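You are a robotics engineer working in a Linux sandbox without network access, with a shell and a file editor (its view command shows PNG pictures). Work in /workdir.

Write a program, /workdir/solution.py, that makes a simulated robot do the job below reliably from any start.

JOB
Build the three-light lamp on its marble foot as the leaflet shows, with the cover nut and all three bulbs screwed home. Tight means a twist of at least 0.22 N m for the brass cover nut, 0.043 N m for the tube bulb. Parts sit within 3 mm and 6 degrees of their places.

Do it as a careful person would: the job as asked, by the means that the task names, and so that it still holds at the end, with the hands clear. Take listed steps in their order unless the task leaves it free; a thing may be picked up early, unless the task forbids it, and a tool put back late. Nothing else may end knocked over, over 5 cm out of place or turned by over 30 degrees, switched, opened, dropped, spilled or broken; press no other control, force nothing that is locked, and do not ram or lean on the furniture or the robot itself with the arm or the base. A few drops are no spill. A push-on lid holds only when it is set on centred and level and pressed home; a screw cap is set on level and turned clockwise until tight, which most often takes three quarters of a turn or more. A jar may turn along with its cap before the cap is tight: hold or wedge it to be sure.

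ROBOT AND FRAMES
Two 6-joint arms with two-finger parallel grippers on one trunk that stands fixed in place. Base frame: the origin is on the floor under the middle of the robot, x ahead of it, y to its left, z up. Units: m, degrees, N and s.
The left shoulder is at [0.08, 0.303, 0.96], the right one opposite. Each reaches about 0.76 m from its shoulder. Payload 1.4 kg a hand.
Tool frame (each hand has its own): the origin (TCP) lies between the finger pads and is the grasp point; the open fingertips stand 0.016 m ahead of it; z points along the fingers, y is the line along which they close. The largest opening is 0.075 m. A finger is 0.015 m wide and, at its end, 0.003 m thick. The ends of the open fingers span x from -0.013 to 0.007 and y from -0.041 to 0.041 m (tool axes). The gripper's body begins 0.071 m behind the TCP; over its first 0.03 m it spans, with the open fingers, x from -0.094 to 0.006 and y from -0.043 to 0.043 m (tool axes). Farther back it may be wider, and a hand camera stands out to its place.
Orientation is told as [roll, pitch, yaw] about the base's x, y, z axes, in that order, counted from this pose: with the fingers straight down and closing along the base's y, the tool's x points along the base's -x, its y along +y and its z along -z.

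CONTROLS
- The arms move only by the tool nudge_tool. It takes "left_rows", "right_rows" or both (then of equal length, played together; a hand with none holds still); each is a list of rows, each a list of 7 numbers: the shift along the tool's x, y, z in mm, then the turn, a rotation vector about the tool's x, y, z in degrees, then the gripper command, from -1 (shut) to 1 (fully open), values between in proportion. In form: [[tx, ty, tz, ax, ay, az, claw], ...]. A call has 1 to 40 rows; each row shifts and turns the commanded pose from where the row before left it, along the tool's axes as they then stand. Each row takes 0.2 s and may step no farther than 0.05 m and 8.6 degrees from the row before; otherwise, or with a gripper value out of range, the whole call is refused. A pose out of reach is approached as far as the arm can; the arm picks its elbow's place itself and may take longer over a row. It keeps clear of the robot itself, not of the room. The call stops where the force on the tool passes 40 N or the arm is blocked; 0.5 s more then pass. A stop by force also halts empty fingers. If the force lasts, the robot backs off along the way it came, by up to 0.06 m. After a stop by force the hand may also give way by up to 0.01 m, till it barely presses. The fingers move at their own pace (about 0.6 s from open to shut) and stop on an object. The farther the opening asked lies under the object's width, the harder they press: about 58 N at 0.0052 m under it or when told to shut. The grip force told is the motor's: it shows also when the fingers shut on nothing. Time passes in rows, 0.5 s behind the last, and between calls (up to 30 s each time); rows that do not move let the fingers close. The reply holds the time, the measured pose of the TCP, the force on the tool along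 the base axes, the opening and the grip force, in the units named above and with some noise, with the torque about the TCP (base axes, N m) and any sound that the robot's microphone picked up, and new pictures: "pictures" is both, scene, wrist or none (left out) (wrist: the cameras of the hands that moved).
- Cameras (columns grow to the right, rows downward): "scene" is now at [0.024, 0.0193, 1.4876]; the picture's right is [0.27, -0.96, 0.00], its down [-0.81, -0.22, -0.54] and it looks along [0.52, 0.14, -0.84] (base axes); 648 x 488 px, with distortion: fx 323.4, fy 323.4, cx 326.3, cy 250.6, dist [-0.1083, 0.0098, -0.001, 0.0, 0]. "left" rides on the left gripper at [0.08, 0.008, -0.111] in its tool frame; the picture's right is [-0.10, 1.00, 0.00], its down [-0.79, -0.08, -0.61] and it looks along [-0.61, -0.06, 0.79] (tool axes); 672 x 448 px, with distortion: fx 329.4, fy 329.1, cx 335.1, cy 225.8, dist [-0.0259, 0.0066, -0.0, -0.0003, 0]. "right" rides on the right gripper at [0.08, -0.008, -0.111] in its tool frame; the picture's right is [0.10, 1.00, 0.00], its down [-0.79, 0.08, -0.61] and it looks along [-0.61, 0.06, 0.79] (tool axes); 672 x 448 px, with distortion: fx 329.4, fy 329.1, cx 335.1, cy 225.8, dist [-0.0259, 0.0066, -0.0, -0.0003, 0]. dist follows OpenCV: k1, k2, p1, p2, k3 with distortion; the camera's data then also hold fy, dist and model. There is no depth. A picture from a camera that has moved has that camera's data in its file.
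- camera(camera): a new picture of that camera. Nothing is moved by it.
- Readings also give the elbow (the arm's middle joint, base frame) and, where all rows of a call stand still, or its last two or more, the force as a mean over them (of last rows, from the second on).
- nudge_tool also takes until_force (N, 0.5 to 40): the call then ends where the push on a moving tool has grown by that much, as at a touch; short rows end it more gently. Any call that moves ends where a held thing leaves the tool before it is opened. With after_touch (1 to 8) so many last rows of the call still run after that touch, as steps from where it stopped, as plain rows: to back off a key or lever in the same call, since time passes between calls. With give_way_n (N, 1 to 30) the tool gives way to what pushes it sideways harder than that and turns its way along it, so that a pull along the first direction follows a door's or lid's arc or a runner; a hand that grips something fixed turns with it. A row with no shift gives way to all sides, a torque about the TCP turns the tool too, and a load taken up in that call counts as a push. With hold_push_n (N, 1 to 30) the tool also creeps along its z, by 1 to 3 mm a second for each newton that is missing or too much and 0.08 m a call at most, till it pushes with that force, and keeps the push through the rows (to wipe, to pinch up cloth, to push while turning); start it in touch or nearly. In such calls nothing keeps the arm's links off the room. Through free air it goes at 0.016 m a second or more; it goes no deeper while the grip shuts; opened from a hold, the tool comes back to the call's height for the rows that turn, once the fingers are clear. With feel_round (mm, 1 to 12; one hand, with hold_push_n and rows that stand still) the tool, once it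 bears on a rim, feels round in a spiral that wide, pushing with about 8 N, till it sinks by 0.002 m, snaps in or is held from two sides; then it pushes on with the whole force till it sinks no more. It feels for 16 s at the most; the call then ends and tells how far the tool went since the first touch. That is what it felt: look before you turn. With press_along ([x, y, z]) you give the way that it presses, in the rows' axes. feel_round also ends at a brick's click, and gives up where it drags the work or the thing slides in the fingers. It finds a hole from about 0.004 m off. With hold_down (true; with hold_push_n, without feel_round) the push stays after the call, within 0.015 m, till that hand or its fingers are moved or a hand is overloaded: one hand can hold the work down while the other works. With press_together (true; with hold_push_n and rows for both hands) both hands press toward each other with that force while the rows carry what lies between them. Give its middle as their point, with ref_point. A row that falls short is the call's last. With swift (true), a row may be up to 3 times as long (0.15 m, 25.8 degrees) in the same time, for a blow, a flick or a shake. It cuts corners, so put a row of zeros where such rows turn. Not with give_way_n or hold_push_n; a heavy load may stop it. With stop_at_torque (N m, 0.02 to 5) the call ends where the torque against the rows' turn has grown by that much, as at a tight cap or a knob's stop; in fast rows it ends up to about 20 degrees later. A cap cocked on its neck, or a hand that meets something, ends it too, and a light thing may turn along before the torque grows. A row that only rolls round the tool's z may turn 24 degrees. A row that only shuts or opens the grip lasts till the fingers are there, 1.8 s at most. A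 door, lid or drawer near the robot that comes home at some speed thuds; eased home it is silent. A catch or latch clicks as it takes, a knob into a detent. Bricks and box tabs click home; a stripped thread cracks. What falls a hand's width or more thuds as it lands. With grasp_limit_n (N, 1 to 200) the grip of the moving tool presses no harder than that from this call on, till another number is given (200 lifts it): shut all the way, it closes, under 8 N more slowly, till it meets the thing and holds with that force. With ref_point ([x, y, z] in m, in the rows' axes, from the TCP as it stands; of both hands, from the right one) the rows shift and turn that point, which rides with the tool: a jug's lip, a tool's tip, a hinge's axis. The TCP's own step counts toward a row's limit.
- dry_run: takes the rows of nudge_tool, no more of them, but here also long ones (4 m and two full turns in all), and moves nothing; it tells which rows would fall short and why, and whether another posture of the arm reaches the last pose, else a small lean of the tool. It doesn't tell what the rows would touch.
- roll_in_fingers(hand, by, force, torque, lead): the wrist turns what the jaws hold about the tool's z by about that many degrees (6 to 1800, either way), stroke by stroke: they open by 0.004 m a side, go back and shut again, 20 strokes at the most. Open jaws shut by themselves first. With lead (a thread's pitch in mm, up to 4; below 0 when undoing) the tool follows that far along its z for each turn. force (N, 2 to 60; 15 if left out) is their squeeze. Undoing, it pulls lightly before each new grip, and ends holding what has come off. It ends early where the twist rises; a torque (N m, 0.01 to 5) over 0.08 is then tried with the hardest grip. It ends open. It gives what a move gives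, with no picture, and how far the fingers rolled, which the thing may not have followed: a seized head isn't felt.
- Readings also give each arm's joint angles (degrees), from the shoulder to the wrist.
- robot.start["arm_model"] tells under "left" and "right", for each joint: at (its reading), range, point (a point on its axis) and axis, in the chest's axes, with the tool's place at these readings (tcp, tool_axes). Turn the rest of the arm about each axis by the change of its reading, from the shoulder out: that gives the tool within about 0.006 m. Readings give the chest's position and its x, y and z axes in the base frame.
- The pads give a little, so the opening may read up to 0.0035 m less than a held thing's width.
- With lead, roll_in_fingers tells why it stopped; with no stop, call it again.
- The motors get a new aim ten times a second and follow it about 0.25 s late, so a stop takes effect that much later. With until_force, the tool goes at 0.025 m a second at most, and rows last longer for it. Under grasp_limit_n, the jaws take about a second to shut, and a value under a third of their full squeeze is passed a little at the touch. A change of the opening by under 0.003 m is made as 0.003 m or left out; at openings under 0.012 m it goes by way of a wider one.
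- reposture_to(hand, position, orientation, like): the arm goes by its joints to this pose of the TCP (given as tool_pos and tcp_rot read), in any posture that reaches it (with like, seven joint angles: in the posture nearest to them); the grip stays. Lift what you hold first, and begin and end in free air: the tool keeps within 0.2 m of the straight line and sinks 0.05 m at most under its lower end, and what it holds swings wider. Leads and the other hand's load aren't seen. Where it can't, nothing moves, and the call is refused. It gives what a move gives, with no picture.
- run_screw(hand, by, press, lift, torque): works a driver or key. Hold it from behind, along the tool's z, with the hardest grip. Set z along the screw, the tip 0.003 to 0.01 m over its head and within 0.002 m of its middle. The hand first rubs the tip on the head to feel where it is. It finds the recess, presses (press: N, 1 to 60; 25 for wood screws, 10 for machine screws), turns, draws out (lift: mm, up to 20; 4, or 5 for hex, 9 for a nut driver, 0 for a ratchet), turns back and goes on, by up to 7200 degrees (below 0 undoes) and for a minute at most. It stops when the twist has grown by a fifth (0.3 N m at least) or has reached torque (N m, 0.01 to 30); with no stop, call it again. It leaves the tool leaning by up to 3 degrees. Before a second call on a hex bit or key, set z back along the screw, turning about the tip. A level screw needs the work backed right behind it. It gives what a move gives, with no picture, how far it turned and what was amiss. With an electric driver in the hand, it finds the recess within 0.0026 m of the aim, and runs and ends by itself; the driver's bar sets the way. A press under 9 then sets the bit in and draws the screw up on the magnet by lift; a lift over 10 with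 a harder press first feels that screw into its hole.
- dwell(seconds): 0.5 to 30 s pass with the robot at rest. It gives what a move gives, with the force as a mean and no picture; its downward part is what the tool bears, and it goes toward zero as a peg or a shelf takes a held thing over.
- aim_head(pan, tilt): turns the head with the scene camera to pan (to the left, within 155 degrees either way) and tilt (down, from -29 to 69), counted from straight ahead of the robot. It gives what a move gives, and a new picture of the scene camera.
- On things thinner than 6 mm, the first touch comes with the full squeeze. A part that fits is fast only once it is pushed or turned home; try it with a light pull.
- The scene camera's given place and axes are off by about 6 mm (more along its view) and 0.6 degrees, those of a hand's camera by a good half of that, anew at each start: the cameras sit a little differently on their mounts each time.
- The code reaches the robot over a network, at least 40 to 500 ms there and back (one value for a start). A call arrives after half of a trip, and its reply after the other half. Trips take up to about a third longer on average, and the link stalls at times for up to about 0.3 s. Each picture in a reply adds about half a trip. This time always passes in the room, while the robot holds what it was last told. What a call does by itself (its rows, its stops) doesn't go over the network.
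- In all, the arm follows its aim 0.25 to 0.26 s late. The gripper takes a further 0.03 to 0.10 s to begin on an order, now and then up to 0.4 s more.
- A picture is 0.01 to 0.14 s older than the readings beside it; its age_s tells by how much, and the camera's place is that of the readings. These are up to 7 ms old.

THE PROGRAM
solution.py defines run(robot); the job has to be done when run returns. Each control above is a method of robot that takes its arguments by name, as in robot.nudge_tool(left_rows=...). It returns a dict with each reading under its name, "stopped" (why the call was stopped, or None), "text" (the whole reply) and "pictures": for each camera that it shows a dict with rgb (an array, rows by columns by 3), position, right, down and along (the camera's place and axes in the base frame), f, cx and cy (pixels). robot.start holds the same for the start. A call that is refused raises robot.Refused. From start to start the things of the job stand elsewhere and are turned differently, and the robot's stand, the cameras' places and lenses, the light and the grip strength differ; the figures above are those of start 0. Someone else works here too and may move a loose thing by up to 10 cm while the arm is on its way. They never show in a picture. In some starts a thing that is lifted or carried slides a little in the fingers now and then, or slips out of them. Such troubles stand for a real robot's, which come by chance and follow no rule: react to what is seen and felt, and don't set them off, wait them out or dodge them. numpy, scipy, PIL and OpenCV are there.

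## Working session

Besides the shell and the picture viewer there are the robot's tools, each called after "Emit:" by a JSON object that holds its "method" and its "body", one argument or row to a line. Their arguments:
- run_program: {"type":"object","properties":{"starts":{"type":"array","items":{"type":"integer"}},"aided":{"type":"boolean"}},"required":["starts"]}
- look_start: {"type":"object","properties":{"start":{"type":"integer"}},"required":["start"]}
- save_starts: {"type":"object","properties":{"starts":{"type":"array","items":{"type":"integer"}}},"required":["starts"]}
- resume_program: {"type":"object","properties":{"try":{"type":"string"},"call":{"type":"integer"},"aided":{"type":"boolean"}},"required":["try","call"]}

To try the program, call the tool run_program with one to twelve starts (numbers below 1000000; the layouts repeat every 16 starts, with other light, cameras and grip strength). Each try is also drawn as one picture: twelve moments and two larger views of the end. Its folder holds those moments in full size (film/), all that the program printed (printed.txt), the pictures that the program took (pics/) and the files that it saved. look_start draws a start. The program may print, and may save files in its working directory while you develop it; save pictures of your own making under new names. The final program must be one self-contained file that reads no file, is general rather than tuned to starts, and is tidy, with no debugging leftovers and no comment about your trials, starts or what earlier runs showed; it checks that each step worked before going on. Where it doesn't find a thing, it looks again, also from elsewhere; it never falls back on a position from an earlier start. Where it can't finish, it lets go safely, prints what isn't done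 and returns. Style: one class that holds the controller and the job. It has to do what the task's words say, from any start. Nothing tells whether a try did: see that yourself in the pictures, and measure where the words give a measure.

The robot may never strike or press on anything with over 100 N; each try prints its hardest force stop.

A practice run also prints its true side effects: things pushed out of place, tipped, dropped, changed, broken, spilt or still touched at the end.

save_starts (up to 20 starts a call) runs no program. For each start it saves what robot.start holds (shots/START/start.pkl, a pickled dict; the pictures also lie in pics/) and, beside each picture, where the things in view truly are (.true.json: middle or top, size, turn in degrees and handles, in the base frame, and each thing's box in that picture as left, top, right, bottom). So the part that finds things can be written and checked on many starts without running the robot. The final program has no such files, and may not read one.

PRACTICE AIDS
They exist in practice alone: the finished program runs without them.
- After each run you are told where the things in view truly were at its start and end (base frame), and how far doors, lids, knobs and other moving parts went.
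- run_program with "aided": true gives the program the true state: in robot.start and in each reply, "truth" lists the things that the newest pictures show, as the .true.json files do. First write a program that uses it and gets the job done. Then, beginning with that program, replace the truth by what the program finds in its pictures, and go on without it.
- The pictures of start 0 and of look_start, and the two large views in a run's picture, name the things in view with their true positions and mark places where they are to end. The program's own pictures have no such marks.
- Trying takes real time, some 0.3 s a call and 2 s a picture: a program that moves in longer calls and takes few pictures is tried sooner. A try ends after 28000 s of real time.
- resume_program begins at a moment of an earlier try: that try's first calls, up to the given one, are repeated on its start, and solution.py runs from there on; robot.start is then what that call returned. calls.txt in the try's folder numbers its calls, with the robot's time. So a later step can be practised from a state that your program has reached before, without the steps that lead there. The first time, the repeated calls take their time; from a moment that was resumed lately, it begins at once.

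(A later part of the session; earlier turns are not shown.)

```bash
cd /workdir && cat src/a_head.py
```

```text
"""Builds the three-light lamp on its marble foot with two soft arms and their cameras.

Lengths are in metres and angles in radians, unless a table or a name says mm or degrees.
Poses are 4 x 4 matrices in the base frame.
"""
from types import SimpleNamespace as Record

import cv2
import numpy as np
from scipy import linalg, ndimage, sparse
from scipy.spatial import cKDTree
from scipy.spatial.transform import Rotation

MM, DEG = 1e-3, np.pi / 180
HANDS = ("left", "right")
SIDE = {"left": 1.0, "right": -1.0}
OTHER = {"left": "right", "right": "left"}
UP = np.array([0.0, 0.0, 1.0])


# ---------------------------------------------------------------- poses

def pose(at=(0, 0, 0), turn=(0, 0, 0)):
    """Pose(s) from a position and a rotation vector."""
    at, turn = np.broadcast_arrays(np.asarray(at, float), np.asarray(turn, float))
    T = np.zeros(at.shape[:-1] + (4, 4))
    T[..., :3, :3] = Rotation.from_rotvec(turn.reshape(-1, 3).copy()).as_matrix().reshape(at.shape + (3,))
    T[..., :3, 3], T[..., 3, 3] = at, 1
    return T


def upright(x, y, z, yaw=0.0):
    return pose((x, y, z), (0, 0, yaw))


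def inv(T):
    return np.linalg.inv(T)


def carry(T, points):
    """The points of a frame as seen from outside it."""
    return points @ np.swapaxes(T[..., :3, :3], -1, -2) + (T[..., None, :3, 3] if T.ndim > 2 else T[:3, 3])


def shifted(T, by):
    T = T.copy()
    T[..., :3, 3] += by
    return T


def turned(T, turn, about):
    """T after a turn, given in the base's axes, about a point."""
    return pose(about, turn) @ pose(-np.asarray(about)) @ T


def turn_between(A, B):
    """Rotation vector, in the base's axes, that takes A to B."""
    return Rotation.from_matrix(B[:3, :3] @ A[:3, :3].T).as_rotvec()


def yaw_of(T):
    return np.arctan2(T[1, 0], T[0, 0])


def lean_of(T):
    return np.arccos(np.clip(T[2, 2], -1, 1))


def wrap(angle, period=2 * np.pi):
    return (angle + period / 2) % period - period / 2


def norm(v):
    return np.linalg.norm(v, axis=-1)


def unit(v):
    return v / np.maximum(norm(v), 1e-12)[..., None]


def skew(v):
    return np.cross(np.eye(3), v[..., None, :])


FINGERS_DOWN = pose(turn=(0, np.pi, 0))


def tool_pose(at, heading, tilt):
    """Tool pose(s) that close level and point `tilt` from straight down towards `heading`."""
    return (pose(at, np.multiply.outer(heading, UP)) @ pose(turn=np.multiply.outer(tilt, (0, -1, 0)))
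            @ FINGERS_DOWN)


# ---------------------------------------------------------------- the arms

JOINT_RANGE = np.array([[-148, 173], [-88, 118], [18, 175], [-88, 88], [2, 178], [-118, 118]]) * DEG
JOINT_SAG = np.array([0, 0.05, 0.03, 0.35, 0.6, 0.6]) * DEG      # per N m
JOINT_PLAY = np.array([0.12, 0.06, 0.05, 0.08, 0.08, 0.1]) * DEG
MOUNT_DOUBT = np.r_[np.array([1.5, 0.6, 0.6, 3, 2, 2]) * DEG, [3 * MM] * 3, [0.35 * DEG] * 3, 0.3]
CHEST = np.array([0, 0, 0.96])


def shoulder(hand):
    return CHEST + (0.06, 0.3 * SIDE[hand], 0)


def forward(hand, q):
    """Tool pose(s), joint points and joint axes at the joint angles q."""
    s = SIDE[hand]
    points = shoulder(hand) + np.array([[0, 0, 0], [0.02, 0, 0], [0.02, 0, 0.264], [-0.04, 0, 0.509],
                                        [-0.04, 0, 0.583], [-0.04, 0, 0.583]])
    axes = np.array([[0, 0, -s], [0, 1, 0], [0, 1, 0], [0, 1, 0], [-s, 0, 0], [0, 1, 0]], float)
    links = pose(points, axes * q[..., None]) @ pose(-points)
    for j in range(1, 6):
        links[..., j, :, :] = links[..., j - 1, :, :] @ links[..., j, :, :]
    tool = links[..., 5, :, :] @ pose(shoulder(hand) + (0.004, -0.1663 * s, 0.583), (s * np.pi / 2, 0, 0))
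    return tool, carry(links, points[:, None])[..., 0, :], (links[..., :3, :3] @ axes[..., None])[..., 0]


def inverse(hand, T, offsets=0.0):
    """Joint angles (elbow up) for tool pose(s), and how far they keep from the joints' ends."""
    s, x, z = SIDE[hand], T[..., :3, 0], T[..., :3, 2]
    wrist = T[..., :3, 3] - 0.1663 * z - 0.044 * x - shoulder(hand)
    out = unit(wrist * (1, 1, 0))
    pitch = np.arctan2((z * out).sum(-1), z[..., 2])
    pitch = np.where(pitch < -np.pi / 2, pitch + 2 * np.pi, pitch)
    r = norm(wrist[..., :2]) - 0.02 - 0.074 * np.sin(pitch)
    h = wrist[..., 2] - 0.074 * np.cos(pitch)
    upper, fore = 0.264, np.hypot(0.06, 0.245)
    cos = (r * r + h * h - upper ** 2 - fore ** 2) / (2 * upper * fore)
    bend = np.arccos(np.clip(cos, -1, 1))
    q2 = np.arctan2(r, h) - np.arctan2(fore * np.sin(bend), upper + fore * np.cos(bend))
    q3 = bend + np.arctan2(0.06, 0.245)
    x0 = out * np.cos(pitch)[..., None] - UP * np.sin(pitch)[..., None]
    q = np.stack([-s * np.arctan2(out[..., 1], out[..., 0]), q2, q3, pitch - q2 - q3,
                  np.arccos(np.clip(-s * (z * np.cross(UP, out)).sum(-1), -1, 1)),
                  -s * np.arctan2((np.cross(x0, x) * z).sum(-1), (x0 * x).sum(-1))], -1)
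    room = np.minimum(q - offsets - JOINT_RANGE[:, 0], JOINT_RANGE[:, 1] - q + offsets).min(-1)
    return q, room - np.maximum(np.abs(cos) - 1, 0)


def joint_sag(hand, q):
    """How far each joint gives under the arm's own weight."""
    T, P, A = forward(hand, q)
    centres = np.array([P[0], (P[1] + P[2]) / 2, (P[2] + P[3]) / 2, (P[3] + P[4]) / 2,
                        P[4] + 0.02 * T[:3, 2], P[4] + 0.08 * T[:3, 2] + 0.01 * T[:3, 0]])
    weights = np.array([0, 12.2, 8.3, 4.5, 3.4, 7.4])
    return JOINT_SAG * [np.cross(weights[j:] @ (centres[j:] - P[j]), -UP) @ A[j] for j in range(6)]


def joint_error(hand, q, errors):
    """True minus read joint angles. errors: six joint offsets, the camera's seat (six), extra sag."""
    return errors[:6] + (1 + errors[12]) * joint_sag(hand, q)


def corrected(hand, q, errors, play=0.0):
    """The move that takes the hand from where it is read to where it truly is."""
    return forward(hand, q + joint_error(hand, q, errors) + play)[0] @ inv(forward(hand, q)[0])


# ---------------------------------------------------------------- cameras

def camera_pose(picture):
    u, _, vt = np.linalg.svd(np.array([picture["right"], picture["down"], picture["along"]], float).T)
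    T = pose(picture["position"])
    T[:3, :3] = u @ vt
    return T


def seated(camera, tool, seat):
    """A camera's pose after the error of its seat, which is given in the tool's axes."""
    axes = tool[:3, :3]
    return shifted(turned(camera, axes @ seat[3:6], camera[:3, 3]), axes @ seat[:3])


def project(view, points):
    """Pixels and depths of points."""
    local = (points - view.T[:3, 3]) @ view.T[:3, :3]
    xy = local[..., :2] / np.maximum(local[..., 2:], 1e-3)
    x, y, r2 = xy[..., 0], xy[..., 1], np.minimum((xy ** 2).sum(-1), 4.0)
    k1, k2, p1, p2, k3 = view.dist
    gain = 1 + r2 * (k1 + r2 * (k2 + r2 * k3))
    bent = np.stack([x * gain + 2 * p1 * x * y + p2 * (r2 + 2 * x * x),
                     y * gain + 2 * p2 * x * y + p1 * (r2 + 2 * y * y)], -1)
    return bent * view.K.diagonal()[:2] + view.K[:2, 2], local[..., 2]


def unproject(view, pixels):
    """Ideal image coordinates (x / z, y / z) of pixels."""
    return cv2.undistortPointsIter(np.float64(pixels).reshape(-1, 1, 2), view.K, view.dist, None, None,
                                   (3, 20, 1e-8)).reshape(-1, 2)


def pixel_rates(T, focal, points):
    """How the pixels of points change as the points move: 2 x 3 for each."""
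    axes = np.swapaxes(T[..., :3, :3], -1, -2)
    local = (axes @ (points - T[..., :3, 3])[..., None])[..., 0]
    depth = np.maximum(local[:, 2:], 0.02)
    return (axes[..., :2, :] - (local[:, :2] / depth)[..., None] * axes[..., 2:, :]) * (focal / depth)[..., None]


def feature_tracks(views):
    """Features that several views share: view index, point index and ideal image coordinates."""
    sift = cv2.SIFT_create(1500, contrastThreshold=0.015, enable_precise_upscale=True)
    spots, marks = [], []
    for view in views:
        grey = (255 * (cv2.cvtColor(view.rgb, cv2.COLOR_RGB2GRAY) / 255) ** 0.7).astype(np.uint8)
        keys, mark = sift.detectAndCompute(grey, cv2.erode(view.open, np.ones((25, 25), np.uint8)))
        spots.append(unproject(view, [key.pt for key in keys]))
        marks.append(np.sqrt(mark / mark.sum(1, keepdims=True)))
    first = np.cumsum([0] + [len(s) for s in spots])
    links = []
    for a in range(len(views)):
        for b in range(a):
            alike = marks[a] @ marks[b].T
            best = np.argpartition(-alike, 1, axis=1)[:, :2]
            gap = 1 - np.take_along_axis(alike, best, 1)
            i = np.flatnonzero((gap[:, 0] < 0.6 * gap[:, 1]) & (alike.argmax(0)[best[:, 0]] == np.arange(len(best))))
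            if len(i) >= 16:
                fits = cv2.findEssentialMat(spots[a][i], spots[b][best[i, 0]], np.eye(3),
                                            cv2.USAC_ACCURATE, 0.999, 0.0025)[1]
                if fits is not None and fits.sum() >= 14:
                    i = i[fits.ravel() > 0]
                    links.append(np.c_[first[a] + i, first[b] + best[i, 0]])
    links = np.vstack(links)
    graph = sparse.coo_matrix((np.ones(len(links)), links.T), shape=(first[-1],) * 2)
    track = sparse.csgraph.connected_components(graph, directed=False)[1]
    owner = np.repeat(np.arange(len(views)), np.diff(first))
    count = np.bincount(track)
    good = ((count >= 3) & (np.bincount(np.unique(np.c_[track, owner], axis=0)[:, 0]) == count))[track]
    return owner[good], np.unique(track[good], return_inverse=True)[1], np.vstack(spots)[good]


def bundle_adjust(views):
    """Finds each arm's errors from what its camera saw, and sets the views' poses.

    Returns the errors by hand, their doubt, and the points in the room that were found on the way."""
    owner, point, seen = feature_tracks(views)
    count, size = point.max() + 1, len(MOUNT_DOUBT)
    doubt = np.concatenate([MOUNT_DOUBT] * 2 + [JOINT_PLAY] * len(views))
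    values = np.zeros(len(doubt))

    def cameras():
        rates = np.zeros((len(views), 6, len(values)))
        for i, view in enumerate(views):
            own = slice(2 * size + 6 * i, 2 * size + 6 * i + 6)
            k = HANDS.index(view.hand) * size
            errors = values[k:k + size]
            move = corrected(view.hand, view.q, errors, values[own])
            view.tool = move @ view.read
            view.T = seated(move @ view.given, view.tool, errors[6:12])
            _, P, A = forward(view.hand, view.q + errors[:6])
            joints = np.c_[np.cross(A, view.T[:3, 3] - P), A].T
            rates[i, :, own] = rates[i, :, k:k + 6] = joints
            rates[i, :, k + 6:k + 12] = np.kron(np.eye(2), view.tool[:3, :3])
            rates[i, :, k + 12] = joints @ joint_sag(view.hand, view.q)
        return np.array([v.T for v in views])[owner], rates.reshape(-1, len(values))

    def summed(index, terms, length):
        total = np.zeros((length,) + terms.shape[1:])
        np.add.at(total, index, terms)
        return total

    T, _ = cameras()
    rays = unit((T[:, :3, :3] @ np.c_[seen, np.ones(len(seen))][..., None])[..., 0])
    guess = np.zeros((count, 3))
    guess[point] = T[:, :3, 3] + 0.5 * rays
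    across = np.eye(3) - rays[:, :, None] * rays[:, None, :]
    X = np.linalg.solve(summed(point, across, count) + 1e-4 * np.eye(3),
                        summed(point, across @ T[:, :3, 3:], count) + 1e-4 * guess[..., None])[..., 0]
    behind = point[((X[point] - T[:, :3, 3]) * rays).sum(1) < 0.08]
    X[behind] = guess[behind]
    rows, columns = np.broadcast_arrays(6 * owner[:, None, None] + np.arange(6)[:, None],
                                        3 * point[:, None, None] + np.arange(3))
    for step in range(24):
        T, rates = cameras()
        arm = X[point] - T[:, :3, 3]
        local = (arm[:, None] @ T[:, :3, :3])[:, 0]
        miss = 330 * (local[:, :2] / np.maximum(local[:, 2:], 0.02) - seen)
        root = np.sqrt((local[:, 2] > 0.03) / (1 + (norm(miss) / max(0.6, 40 * 0.7 ** step)) ** 2)) / 0.4
        by_point = pixel_rates(T, 330, X[point]) * root[:, None, None]
        by_view = np.concatenate([-by_point, by_point @ skew(arm)], 2)
        Jp, Jv, r = by_point.transpose(0, 2, 1), by_view.transpose(0, 2, 1), (miss * root[:, None])[..., None]
        spread = np.linalg.inv(summed(point, Jp @ by_point, count) + 3 * np.eye(3))
        V = sparse.bsr_matrix((spread, np.arange(count), np.arange(count + 1))).tocsr()
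        W = sparse.csr_matrix(((Jv @ by_point).ravel(), (rows.ravel(), columns.ravel())),
                              shape=(6 * len(views), 3 * count))
        S = (sparse.block_diag(list(summed(owner, Jv @ by_view, len(views)))) - W @ V @ W.T).toarray()
        pull = summed(point, Jp @ r, count).ravel()
        slope = summed(owner, Jv @ r, len(views)).ravel() - W @ (V @ pull)
        H = rates.T @ S @ rates + np.diag(doubt ** -2.0)
        change = -np.linalg.solve(H, rates.T @ slope + values / doubt ** 2)
        values += change
        X -= (V @ (pull + W.T @ (rates @ change))).reshape(-1, 3)
    cameras()
    sure = (np.bincount(point, norm(miss) > 1) == 0) & (np.trace(spread, axis1=1, axis2=2) < (4 * MM) ** 2)
    left = np.sqrt(np.linalg.inv(H).diagonal())
    return ({hand: values[k * size:(k + 1) * size] for k, hand in enumerate(HANDS)},
            {hand: left[k * size:(k + 1) * size] for k, hand in enumerate(HANDS)}, X[sure])
```

```bash
cd /workdir && cat src/b1_shapes.py src/b2_fit.py
```

```text
# ---------------------------------------------------------------- shapes

BRASS, RED, BLUE, WHITE, BLACK, WOOD, BARE, STEEL = range(8)


class Shape:
    """A skin of four-cornered facets, from lofts: (rings of corners in mm, paint)."""

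    def __init__(self, *lofts, spacing=2.0, blank=lambda x, y, z: False):
        self.lofts, corners, facets, edges, paints = lofts, [], [], [], []
        for rings, paint in lofts:
            n, m = rings.shape[:2]
            v = sum(map(len, corners)) + np.arange(n * m).reshape(n, m)
            f = sum(map(len, facets)) + np.arange((n - 1) * m).reshape(n - 1, m)
            w = np.roll(v, -1, 1)
            corners.append(rings.reshape(-1, 3) * MM)
            facets.append(np.stack([v[:-1], w[:-1], w[1:], v[1:]], -1).reshape(-1, 4))
            edges += [np.stack([v[1:-1], w[1:-1], f[:-1], f[1:]], -1).reshape(-1, 4),
                      np.stack([v[1:], v[:-1], np.roll(f, 1, 1), f], -1).reshape(-1, 4)]
            paints.append(np.full(f.size, paint))
        self.corners, edges = np.vstack(corners), np.vstack(edges)
        self.facets, self.paints = self.corners[np.vstack(facets)], np.concatenate(paints)
        areas = np.cross(self.facets[:, 2] - self.facets[:, 0], self.facets[:, 3] - self.facets[:, 1]) / 2
        self.normals, self.areas = unit(areas), norm(areas)
        lengths = norm(self.corners[edges[:, 1]] - self.corners[edges[:, 0]])
        counts = np.ceil(lengths / (spacing * MM) - 1e-3).astype(int)
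        which = np.repeat(np.arange(len(edges)), counts)
        self.edges = edges[which]
        self.share = (np.arange(len(which)) - (np.cumsum(counts) - counts)[which] + 0.5) / counts[which]
        start, end = self.corners[self.edges[:, 0]], self.corners[self.edges[:, 1]]
        self.spots, self.along = start + self.share[:, None] * (end - start), unit(end - start)
        self.lengths = (lengths / np.maximum(counts, 1))[which]
        self.sides = self.normals[self.edges[:, 2:]]
        self.crease = (((self.sides[:, 0] * self.sides[:, 1]).sum(1) < np.cos(50 * DEG))
                       & ~np.asarray(blank(*self.spots.T / MM)))
        self.middle = (self.corners.min(0) + self.corners.max(0)) / 2
        self.radius = norm(self.corners - self.middle).max()
        self.skin = thinned(self.spots, 5 * MM)

    def lofts_at(self, T):
        return [(carry(T, rings * MM) / MM, paint) for rings, paint in self.lofts]


def thinned(points, cell):
    return points[np.unique(np.floor(points / cell), axis=0, return_index=True)[1]]


def lathe(paint, profile, sides=32, at=(0, 0, 0)):
    """A turned body. The profile is r, z, r, z ... from the bottom's middle round the outside."""
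    r, z = np.reshape(profile, (-1, 2)).T[..., None]
    angle = np.arange(sides) * 2 * np.pi / sides
    r = r * (1 + (np.pi / sides) ** 2 / 6)
    return np.stack(np.broadcast_arrays(r * np.cos(angle), r * np.sin(angle), z), -1) + at, paint


def stack(paint, outlines, heights):
    """A body through level outlines, closed at both ends."""
    rings = [np.c_[outline, np.full(len(outline), z)] for outline, z in zip(outlines, heights)]
    return np.array([rings[0] * 0 + rings[0].mean(0), *rings, rings[-1] * 0 + rings[-1].mean(0)]), paint


def oblong(x0, x1, y0, y1):
    return np.array([[x0, y0], [x1, y0], [x1, y1], [x0, y1]], float)


def spun(loft, angle):
    return carry(upright(0, 0, 0, angle), loft[0]), loft[1]


def hub_shape(rim=29.0, floor=6.5, top=17.2, slot=8.2, flare=9.7, boss=9.0, boss_top=20.2, pin_top=21.3):
    def sector(half):
        angle = np.linspace(np.arcsin(half / rim), 120 * DEG - np.arcsin(half / rim), 9)
        return np.vstack([(half / np.sqrt(3), half), rim * np.c_[np.cos(angle), np.sin(angle)]])

    third = [(stack(BRASS, [sector(slot), sector(slot), sector(flare)], [floor, top - 2.5, top])[0][1:], BRASS),
             lathe(STEEL, [2.9, floor, 2.9, pin_top - 2.5, 1.3, pin_top, 0, pin_top], 12, (PIN / MM, 0, 0))]
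    plate = lathe(BRASS, [0, 0, rim, 0, rim, floor, boss, floor, boss, boss_top, 4, boss_top, 4, 0], 36)
    return Shape(plate, *[spun(loft, k * 120 * DEG) for loft in third for k in range(3)],
                 blank=lambda x, y, z: (abs(z - floor) < 0.1) & (np.cos(3 * np.arctan2(y, x)) < 0.6))


def arm_shape(base=14.4, seat=25.0, tube=9.65, inner=-83.3, outer=-60.2, half=7.55, high=13.9, neck=5.8):
    x, z = np.linspace(outer, 1 - base, 11), 7 + 12.2 * np.sin(np.linspace(0, np.pi, 11)) ** 1.5
    slope = np.arctan(np.gradient(z, x))[:, None]
    c, s = neck * np.cos(np.arange(12) * 30 * DEG), neck * np.sin(np.arange(12) * 30 * DEG)
    bow = np.stack(np.broadcast_arrays(x[:, None] - s * np.sin(slope), c, z[:, None] + s * np.cos(slope)), -1)
    return Shape(lathe(BLACK, [0, 0, base, 0, base, seat, tube, seat, tube, seat + 0.1]),
                 lathe(BRASS, [tube, seat, tube, 78.5, tube - 1.2, 80, 7.45, 80, 7.45, 60]),
                 stack(BLACK, [oblong(inner, outer, -half, half)] * 2, [0, high]), (bow, BLACK),
                 lathe(BLACK, [3.1, high, 3.1, high + 0.1, 0, high + 0.1], 12, (-EYE / MM, 0, 0)))


def finger_shape(side):
    z, x, inner, outer = np.array([[-76, -94, 3, 25], [-53, -80, 3, 25], [-32, -45, 1.5, 17.5], [-10, -26, 0, 8],
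                                   [0, -17, 0, 6], [15, -4, 0, 3]]).T
    y = np.sort([side * inner, side * outer], 0)
    return Shape(stack(BLACK, [oblong(x[k], 7, *y[:, k]) for k in range(6)], z))


PIN, EYE = 19.8 * MM, 74.9 * MM        # hub's middle to a pin; an arm's tube to its eye
FINGERS = {side: finger_shape(side) for side in (1, -1)}
PALM = Shape(stack(BLACK, [oblong(-94, 8, -43, 43)] * 2, [-105, -62]))
SHAPES = {
    "foot": Shape(lathe(WHITE, [0, 0, 68, 0, 68, 13.7, 61.5, 18, 0, 18], 48),
                  lathe(BRASS, [3.6, 18, 3.6, 115.5, 2.4, 118, 0, 118], 16), spacing=3),
    "column": Shape(lathe(RED, [0, 0, 24, 0, 24, 4.7, 15.2, 9.9, 20.5, 17, 22.8, 25, 21.4, 30, 17.3, 38, 12.4, 46.1,
                                20.6, 53, 20.6, 58, 4.2, 58, 4.2, 40])),
    "hub": hub_shape(),
    "arm": arm_shape(),
    "nut": Shape(lathe(BRASS, [0, 0, 27, 0, 27, 2.1, 12, 6.3, 12, 19.1, 13.85, 22.8, 13.95, 28.8, 12.3, 34, 9.1, 38.2,
                               4.8, 41, 0, 41.9])),
    "cup": Shape(lathe(BRASS, [12.5, 0, 23, 0, 25.5, 10.6, 22.9, 10.6, 20.9, 2.6, 10.1, 2.6, 12.5, 0])),
    "sleeve": Shape(lathe(WHITE, [0, 0, 13.45, 0, 13.45, 37, 18.95, 37, 18.95, 40, 13.4, 40, 13.4, 48.2, 12.2, 50,
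                                  9.9, 50, 9.9, 20])),
    "bulb": Shape(lathe(STEEL, [0, 0, 4.5, 0, 7, 3, 7, 15, 0, 15], 24),
                  lathe(WHITE, [0, 15, 9, 15, 12, 22, 12, 45, 9.5, 52, 4.5, 56, 0, 56.5], 24)),
    "shade": Shape(lathe(BLUE, [46.5, 0, 48, 0, 27.8, 69, 26.7, 69.6], 40),
                   lathe(WHITE, [26.7, 69.6, 26.7, 69.7, 23.7, 69.7, 23.7, 60], 40), spacing=3),
    "block": Shape(stack(WOOD, [oblong(-70, 70, -19, 19)] * 2, [0, 23]),
                   *[lathe(WOOD, [7.5, 23, 7.5, 23.1, 0, 23.1], 16, (x, 0, 0)) for x in (-45, 0, 45)], spacing=3),
}


def hand_shapes(tool, opening):
    return [(PALM, tool)] + [(FINGERS[s], tool @ pose((0, s * opening / 2, 0))) for s in (1, -1)]


# ---------------------------------------------------------------- fitting shapes to pictures

def prepare(view):
    """Adds to a view its tones (light and two colour differences) and a map of its edges' directions."""
    r, g, b = np.moveaxis(np.sqrt((view.rgb.astype(np.float32) + 6) / 261), -1, 0)
    view.tones = np.dstack([cv2.GaussianBlur((r + 2 * g + b) / 4, (0, 0), 0.6),
                            cv2.GaussianBlur(np.dstack([r - g, 0.6 * (b - g)]), (0, 0), 0.9)])
    gx, gy = (cv2.Scharr(view.tones, cv2.CV_32F, *d, scale=1 / 32) for d in ((1, 0), (0, 1)))
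    xx, xy, yy = (gx * gx).sum(-1), (gx * gy).sum(-1), (gy * gy).sum(-1)
    view.grain = max(float(np.sqrt(np.percentile(xx + yy, 30))), 0.002)
    view.ridges = np.dstack([xx - yy, 2 * xy]) / (xx + yy + (3 * view.grain) ** 2)[..., None]
    return view


def painted(view, things):
    """Which pixels the things, given as (shape, pose), cover."""
    mask = np.zeros(view.rgb.shape[:2], np.uint8)
    for shape, T in things:
        pixels, depth = project(view, carry(T, shape.facets.reshape(-1, 3)))
        for facet in np.int32(pixels.reshape(-1, 4, 2)[depth.reshape(-1, 4).min(1) > 0.01]):
            cv2.fillConvexPoly(mask, facet, 1)
    return mask


def sample(image, pixels):
    flat = np.float32(pixels).reshape(-1, pixels.shape[-2], 2)
    found = [cv2.remap(image, flat[k:k + 30000], None, cv2.INTER_LINEAR) for k in range(0, len(flat), 30000)]
    return np.concatenate(found).reshape(pixels.shape[:-1] + image.shape[2:])


def in_picture(view, pixels, depth):
    size = np.array(view.rgb.shape[1::-1])
    return (depth > 0.03) & (np.abs(pixels - size / 2) < size / 2 - 4).all(-1)


def hidden(eye, points, things):
    """Which points lie behind one of the things, given as (shape, pose)."""
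    covered = np.zeros(len(points), bool)
    for shape, T in things:
        local = carry(inv(T), np.vstack([eye, points]))
        rays, middle = local[1:] - local[0], shape.middle - local[0]
        near = np.flatnonzero(~covered & (norm(np.cross(unit(rays), middle)) < shape.radius))
        if len(near):
            facets = shape.facets - local[0]
            offset = (facets.mean(1) * shape.normals).sum(1)
            facets, planes = facets[offset < -1e-6], (shape.normals / np.minimum(offset, -1e-6)[:, None])[offset < -1e-6]
            walls = np.cross(facets, np.roll(facets, -1, 1))
            hit = np.float32(rays[near] - 1.5 * MM * unit(rays[near])) @ np.float32(planes.T) > 1
            for k in range(4):
                hit &= np.float32(rays[near]) @ np.float32(walls[:, k].T) <= 0
            covered[near] = hit.any(1)
    return covered


def outline(view, shape, T, others=(), most=300):
    """Spots on the shape's edges that show in the view, and the pixels of edge that each stands for."""
    eye = carry(inv(T), view.T[:3, 3])
    facing = (shape.sides @ (eye - shape.spots)[..., None])[..., 0] > 0
    spots = np.flatnonzero((facing[:, 0] != facing[:, 1]) | (shape.crease & facing[:, 0]))
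    points = carry(T, shape.spots[spots])
    pixels, depth = project(view, points)
    run = project(view, points + shape.along[spots] @ T[:3, :3].T * shape.lengths[spots, None])[0] - pixels
    keep = np.flatnonzero(in_picture(view, pixels, depth) & (norm(run) > 0.2))
    stride = max(1.0, len(keep) / (2 * most))
    keep = keep[np.arange(0, len(keep) - 0.5, stride).astype(int)]
    keep = keep[~hidden(view.T[:3, 3], points[keep], [*view.hands, *others, (shape, T)])]
    return Record(spots=spots[keep], points=shape.spots[spots[keep]], weights=stride * norm(run[keep]),
                  normals=unit(run[keep]) @ [[0, 1], [-1, 0]])


def agreement(view, line, poses, blur=0.0):
    """How well an outline lies on the view's edges at each pose: the sum over its pixels, each up to 1."""
    if not len(line.points):
        return np.zeros(poses.shape[:-2])
    ridges = cv2.GaussianBlur(view.ridges, (0, 0), blur) if blur else view.ridges
    x, y = line.normals.T
    found = sample(ridges, project(view, carry(poses, line.points))[0])
    return (found[..., 0] * (x * x - y * y) + found[..., 1] * 2 * x * y) @ line.weights


def freedom(about, shifts=(), turns=()):
    """The ways a thing may have moved, one a row: shifts, and turns about a point, each of its likely size."""
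    return np.array([np.r_[s, 0, 0, 0] for s in shifts] + [np.r_[np.cross(about, t), t] for t in turns])


def screwed(twist):
    motion = np.zeros((4, 4))
    motion[:3, :3], motion[:3, 3] = skew(twist[3:]), twist[:3]
    return linalg.expm(motion)


def edge_misses(view, line, T, reach):
    """How far along its normal each spot of an outline finds an edge, and how clearly."""
    steps = np.arange(-np.ceil(2 * reach) - 1, np.ceil(2 * reach) + 1.1, 0.5)
    pixels = project(view, carry(T, line.points))[0][:, None] + steps[:, None] * line.normals[:, None]
    across = line.normals[:, None] @ [[0, 1], [-1, 0]]
    tones = sum(sample(view.tones, pixels + k * across) for k in (-1, 0, 1)) / 3
    slope = norm(tones[:, 2:] - tones[:, :-2])
    peak = (slope[:, 1:-1] >= slope[:, :-2]) & (slope[:, 1:-1] > slope[:, 2:])
    merit = peak * np.sqrt(slope[:, 1:-1]) * np.exp(-0.5 * (steps[2:-2] / reach) ** 2)
    best, rows = merit.argmax(1) + 1, np.arange(len(merit))
    a, b, c = (slope[rows, best + k] for k in (-1, 0, 1))
    misses = steps[best + 1] + np.clip(0.25 * (a - c) / np.minimum(a - 2 * b + c, -1e-9), -0.5, 0.5)
    return misses, peak.any(1) * b * b / (b * b + (4 * view.grain) ** 2)


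def fit(views, shape, T, free, others=(), start=None, reach=2.5):
    """Moves a shape from T, in the ways that are free, till it lies on the edges in the views.

    Returns its pose, the freedom that is left, the share of its outline found and that outline's length."""
    amounts = np.zeros(len(free)) if start is None else np.array(start, float)
    for step in range(9):
        now = screwed(amounts @ free) @ T
        if step % 3 == 0:
            lines = [(view, line) for view in views if len((line := outline(view, shape, now, others)).points)]
        H, pull, width = np.eye(len(free)), -amounts, max(1.0, reach * 0.8 ** step)
        for view, line in lines:
            points = carry(now, line.points)
            rates = (line.normals[:, None] @ pixel_rates(view.T, view.K[0, 0], points))[:, 0]
            rates = np.c_[rates, np.cross(points, rates)] @ free.T
            misses, clear = edge_misses(view, line, now, width)
            weights = 0.5 * line.weights * clear / (1 + (1.6 * misses / width) ** 2) ** 2
            H, pull = H + rates.T @ (weights[:, None] * rates), pull + rates.T @ (weights * misses)
        amounts = amounts + np.linalg.solve(H, pull)
    now, length = screwed(amounts @ free) @ T, sum(line.weights.sum() for _, line in lines)
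    found = sum(agreement(view, line, now) for view, line in lines)
    return Record(T=now, free=np.linalg.solve(np.linalg.cholesky(H), free), amounts=amounts,
                  share=float(found / max(length, 1)), length=length)


def search(views, shape, T, free, others=(), span=2.5, tries=3):
    """Like fit, but first scans the two freedoms that show most, out to `span` times their likely size."""
    lines = [(view, line) for view in views if len((line := outline(view, shape, T, others, 120)).points)]
    if not lines:
        return Record(T=T, free=free, amounts=np.zeros(len(free)), share=0.0, length=0.0)
    view, line = max(lines, key=lambda pair: pair[1].weights.sum())
    points = carry(T, line.points)
    rates = pixel_rates(view.T, view.K[0, 0], points) @ np.concatenate(
        [np.broadcast_to(np.eye(3), (len(points), 3, 3)), -skew(points)], 2) @ free.T
    _, sizes, ways = np.linalg.svd(rates.reshape(-1, len(free)) / np.sqrt(len(points)), full_matrices=False)
    axes = [np.linspace(-span, span, 1 + 2 * int(min(span * size / 2, 22))) * (span * size >= 2) for size in sizes[:2]]
    grid = np.stack(np.meshgrid(*axes, indexing="ij"), -1)
    twists = grid @ ways[:2] @ free
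    middle = carry(T, shape.middle)
    poses = pose(middle + twists[..., :3] + np.cross(twists[..., 3:], middle), twists[..., 3:]) @ shifted(T, -middle)
    merit = sum(agreement(v, k, poses, 0.8) for v, k in lines) / sum(k.weights.sum() for _, k in lines)
    merit -= 0.008 * (grid ** 2).sum(-1)
    peaks = np.argwhere((merit == ndimage.maximum_filter(merit, 3)) & (merit >= 0.6 * merit.max() - 0.03))
    peaks = sorted(map(tuple, peaks), key=lambda peak: -merit[peak])[:tries] or [(0,) * len(axes)]
    return max((fit(views, shape, T, free, others, grid[peak] @ ways[:2]) for peak in peaks),
               key=lambda found: found.share - 0.006 * found.amounts @ found.amounts)
```

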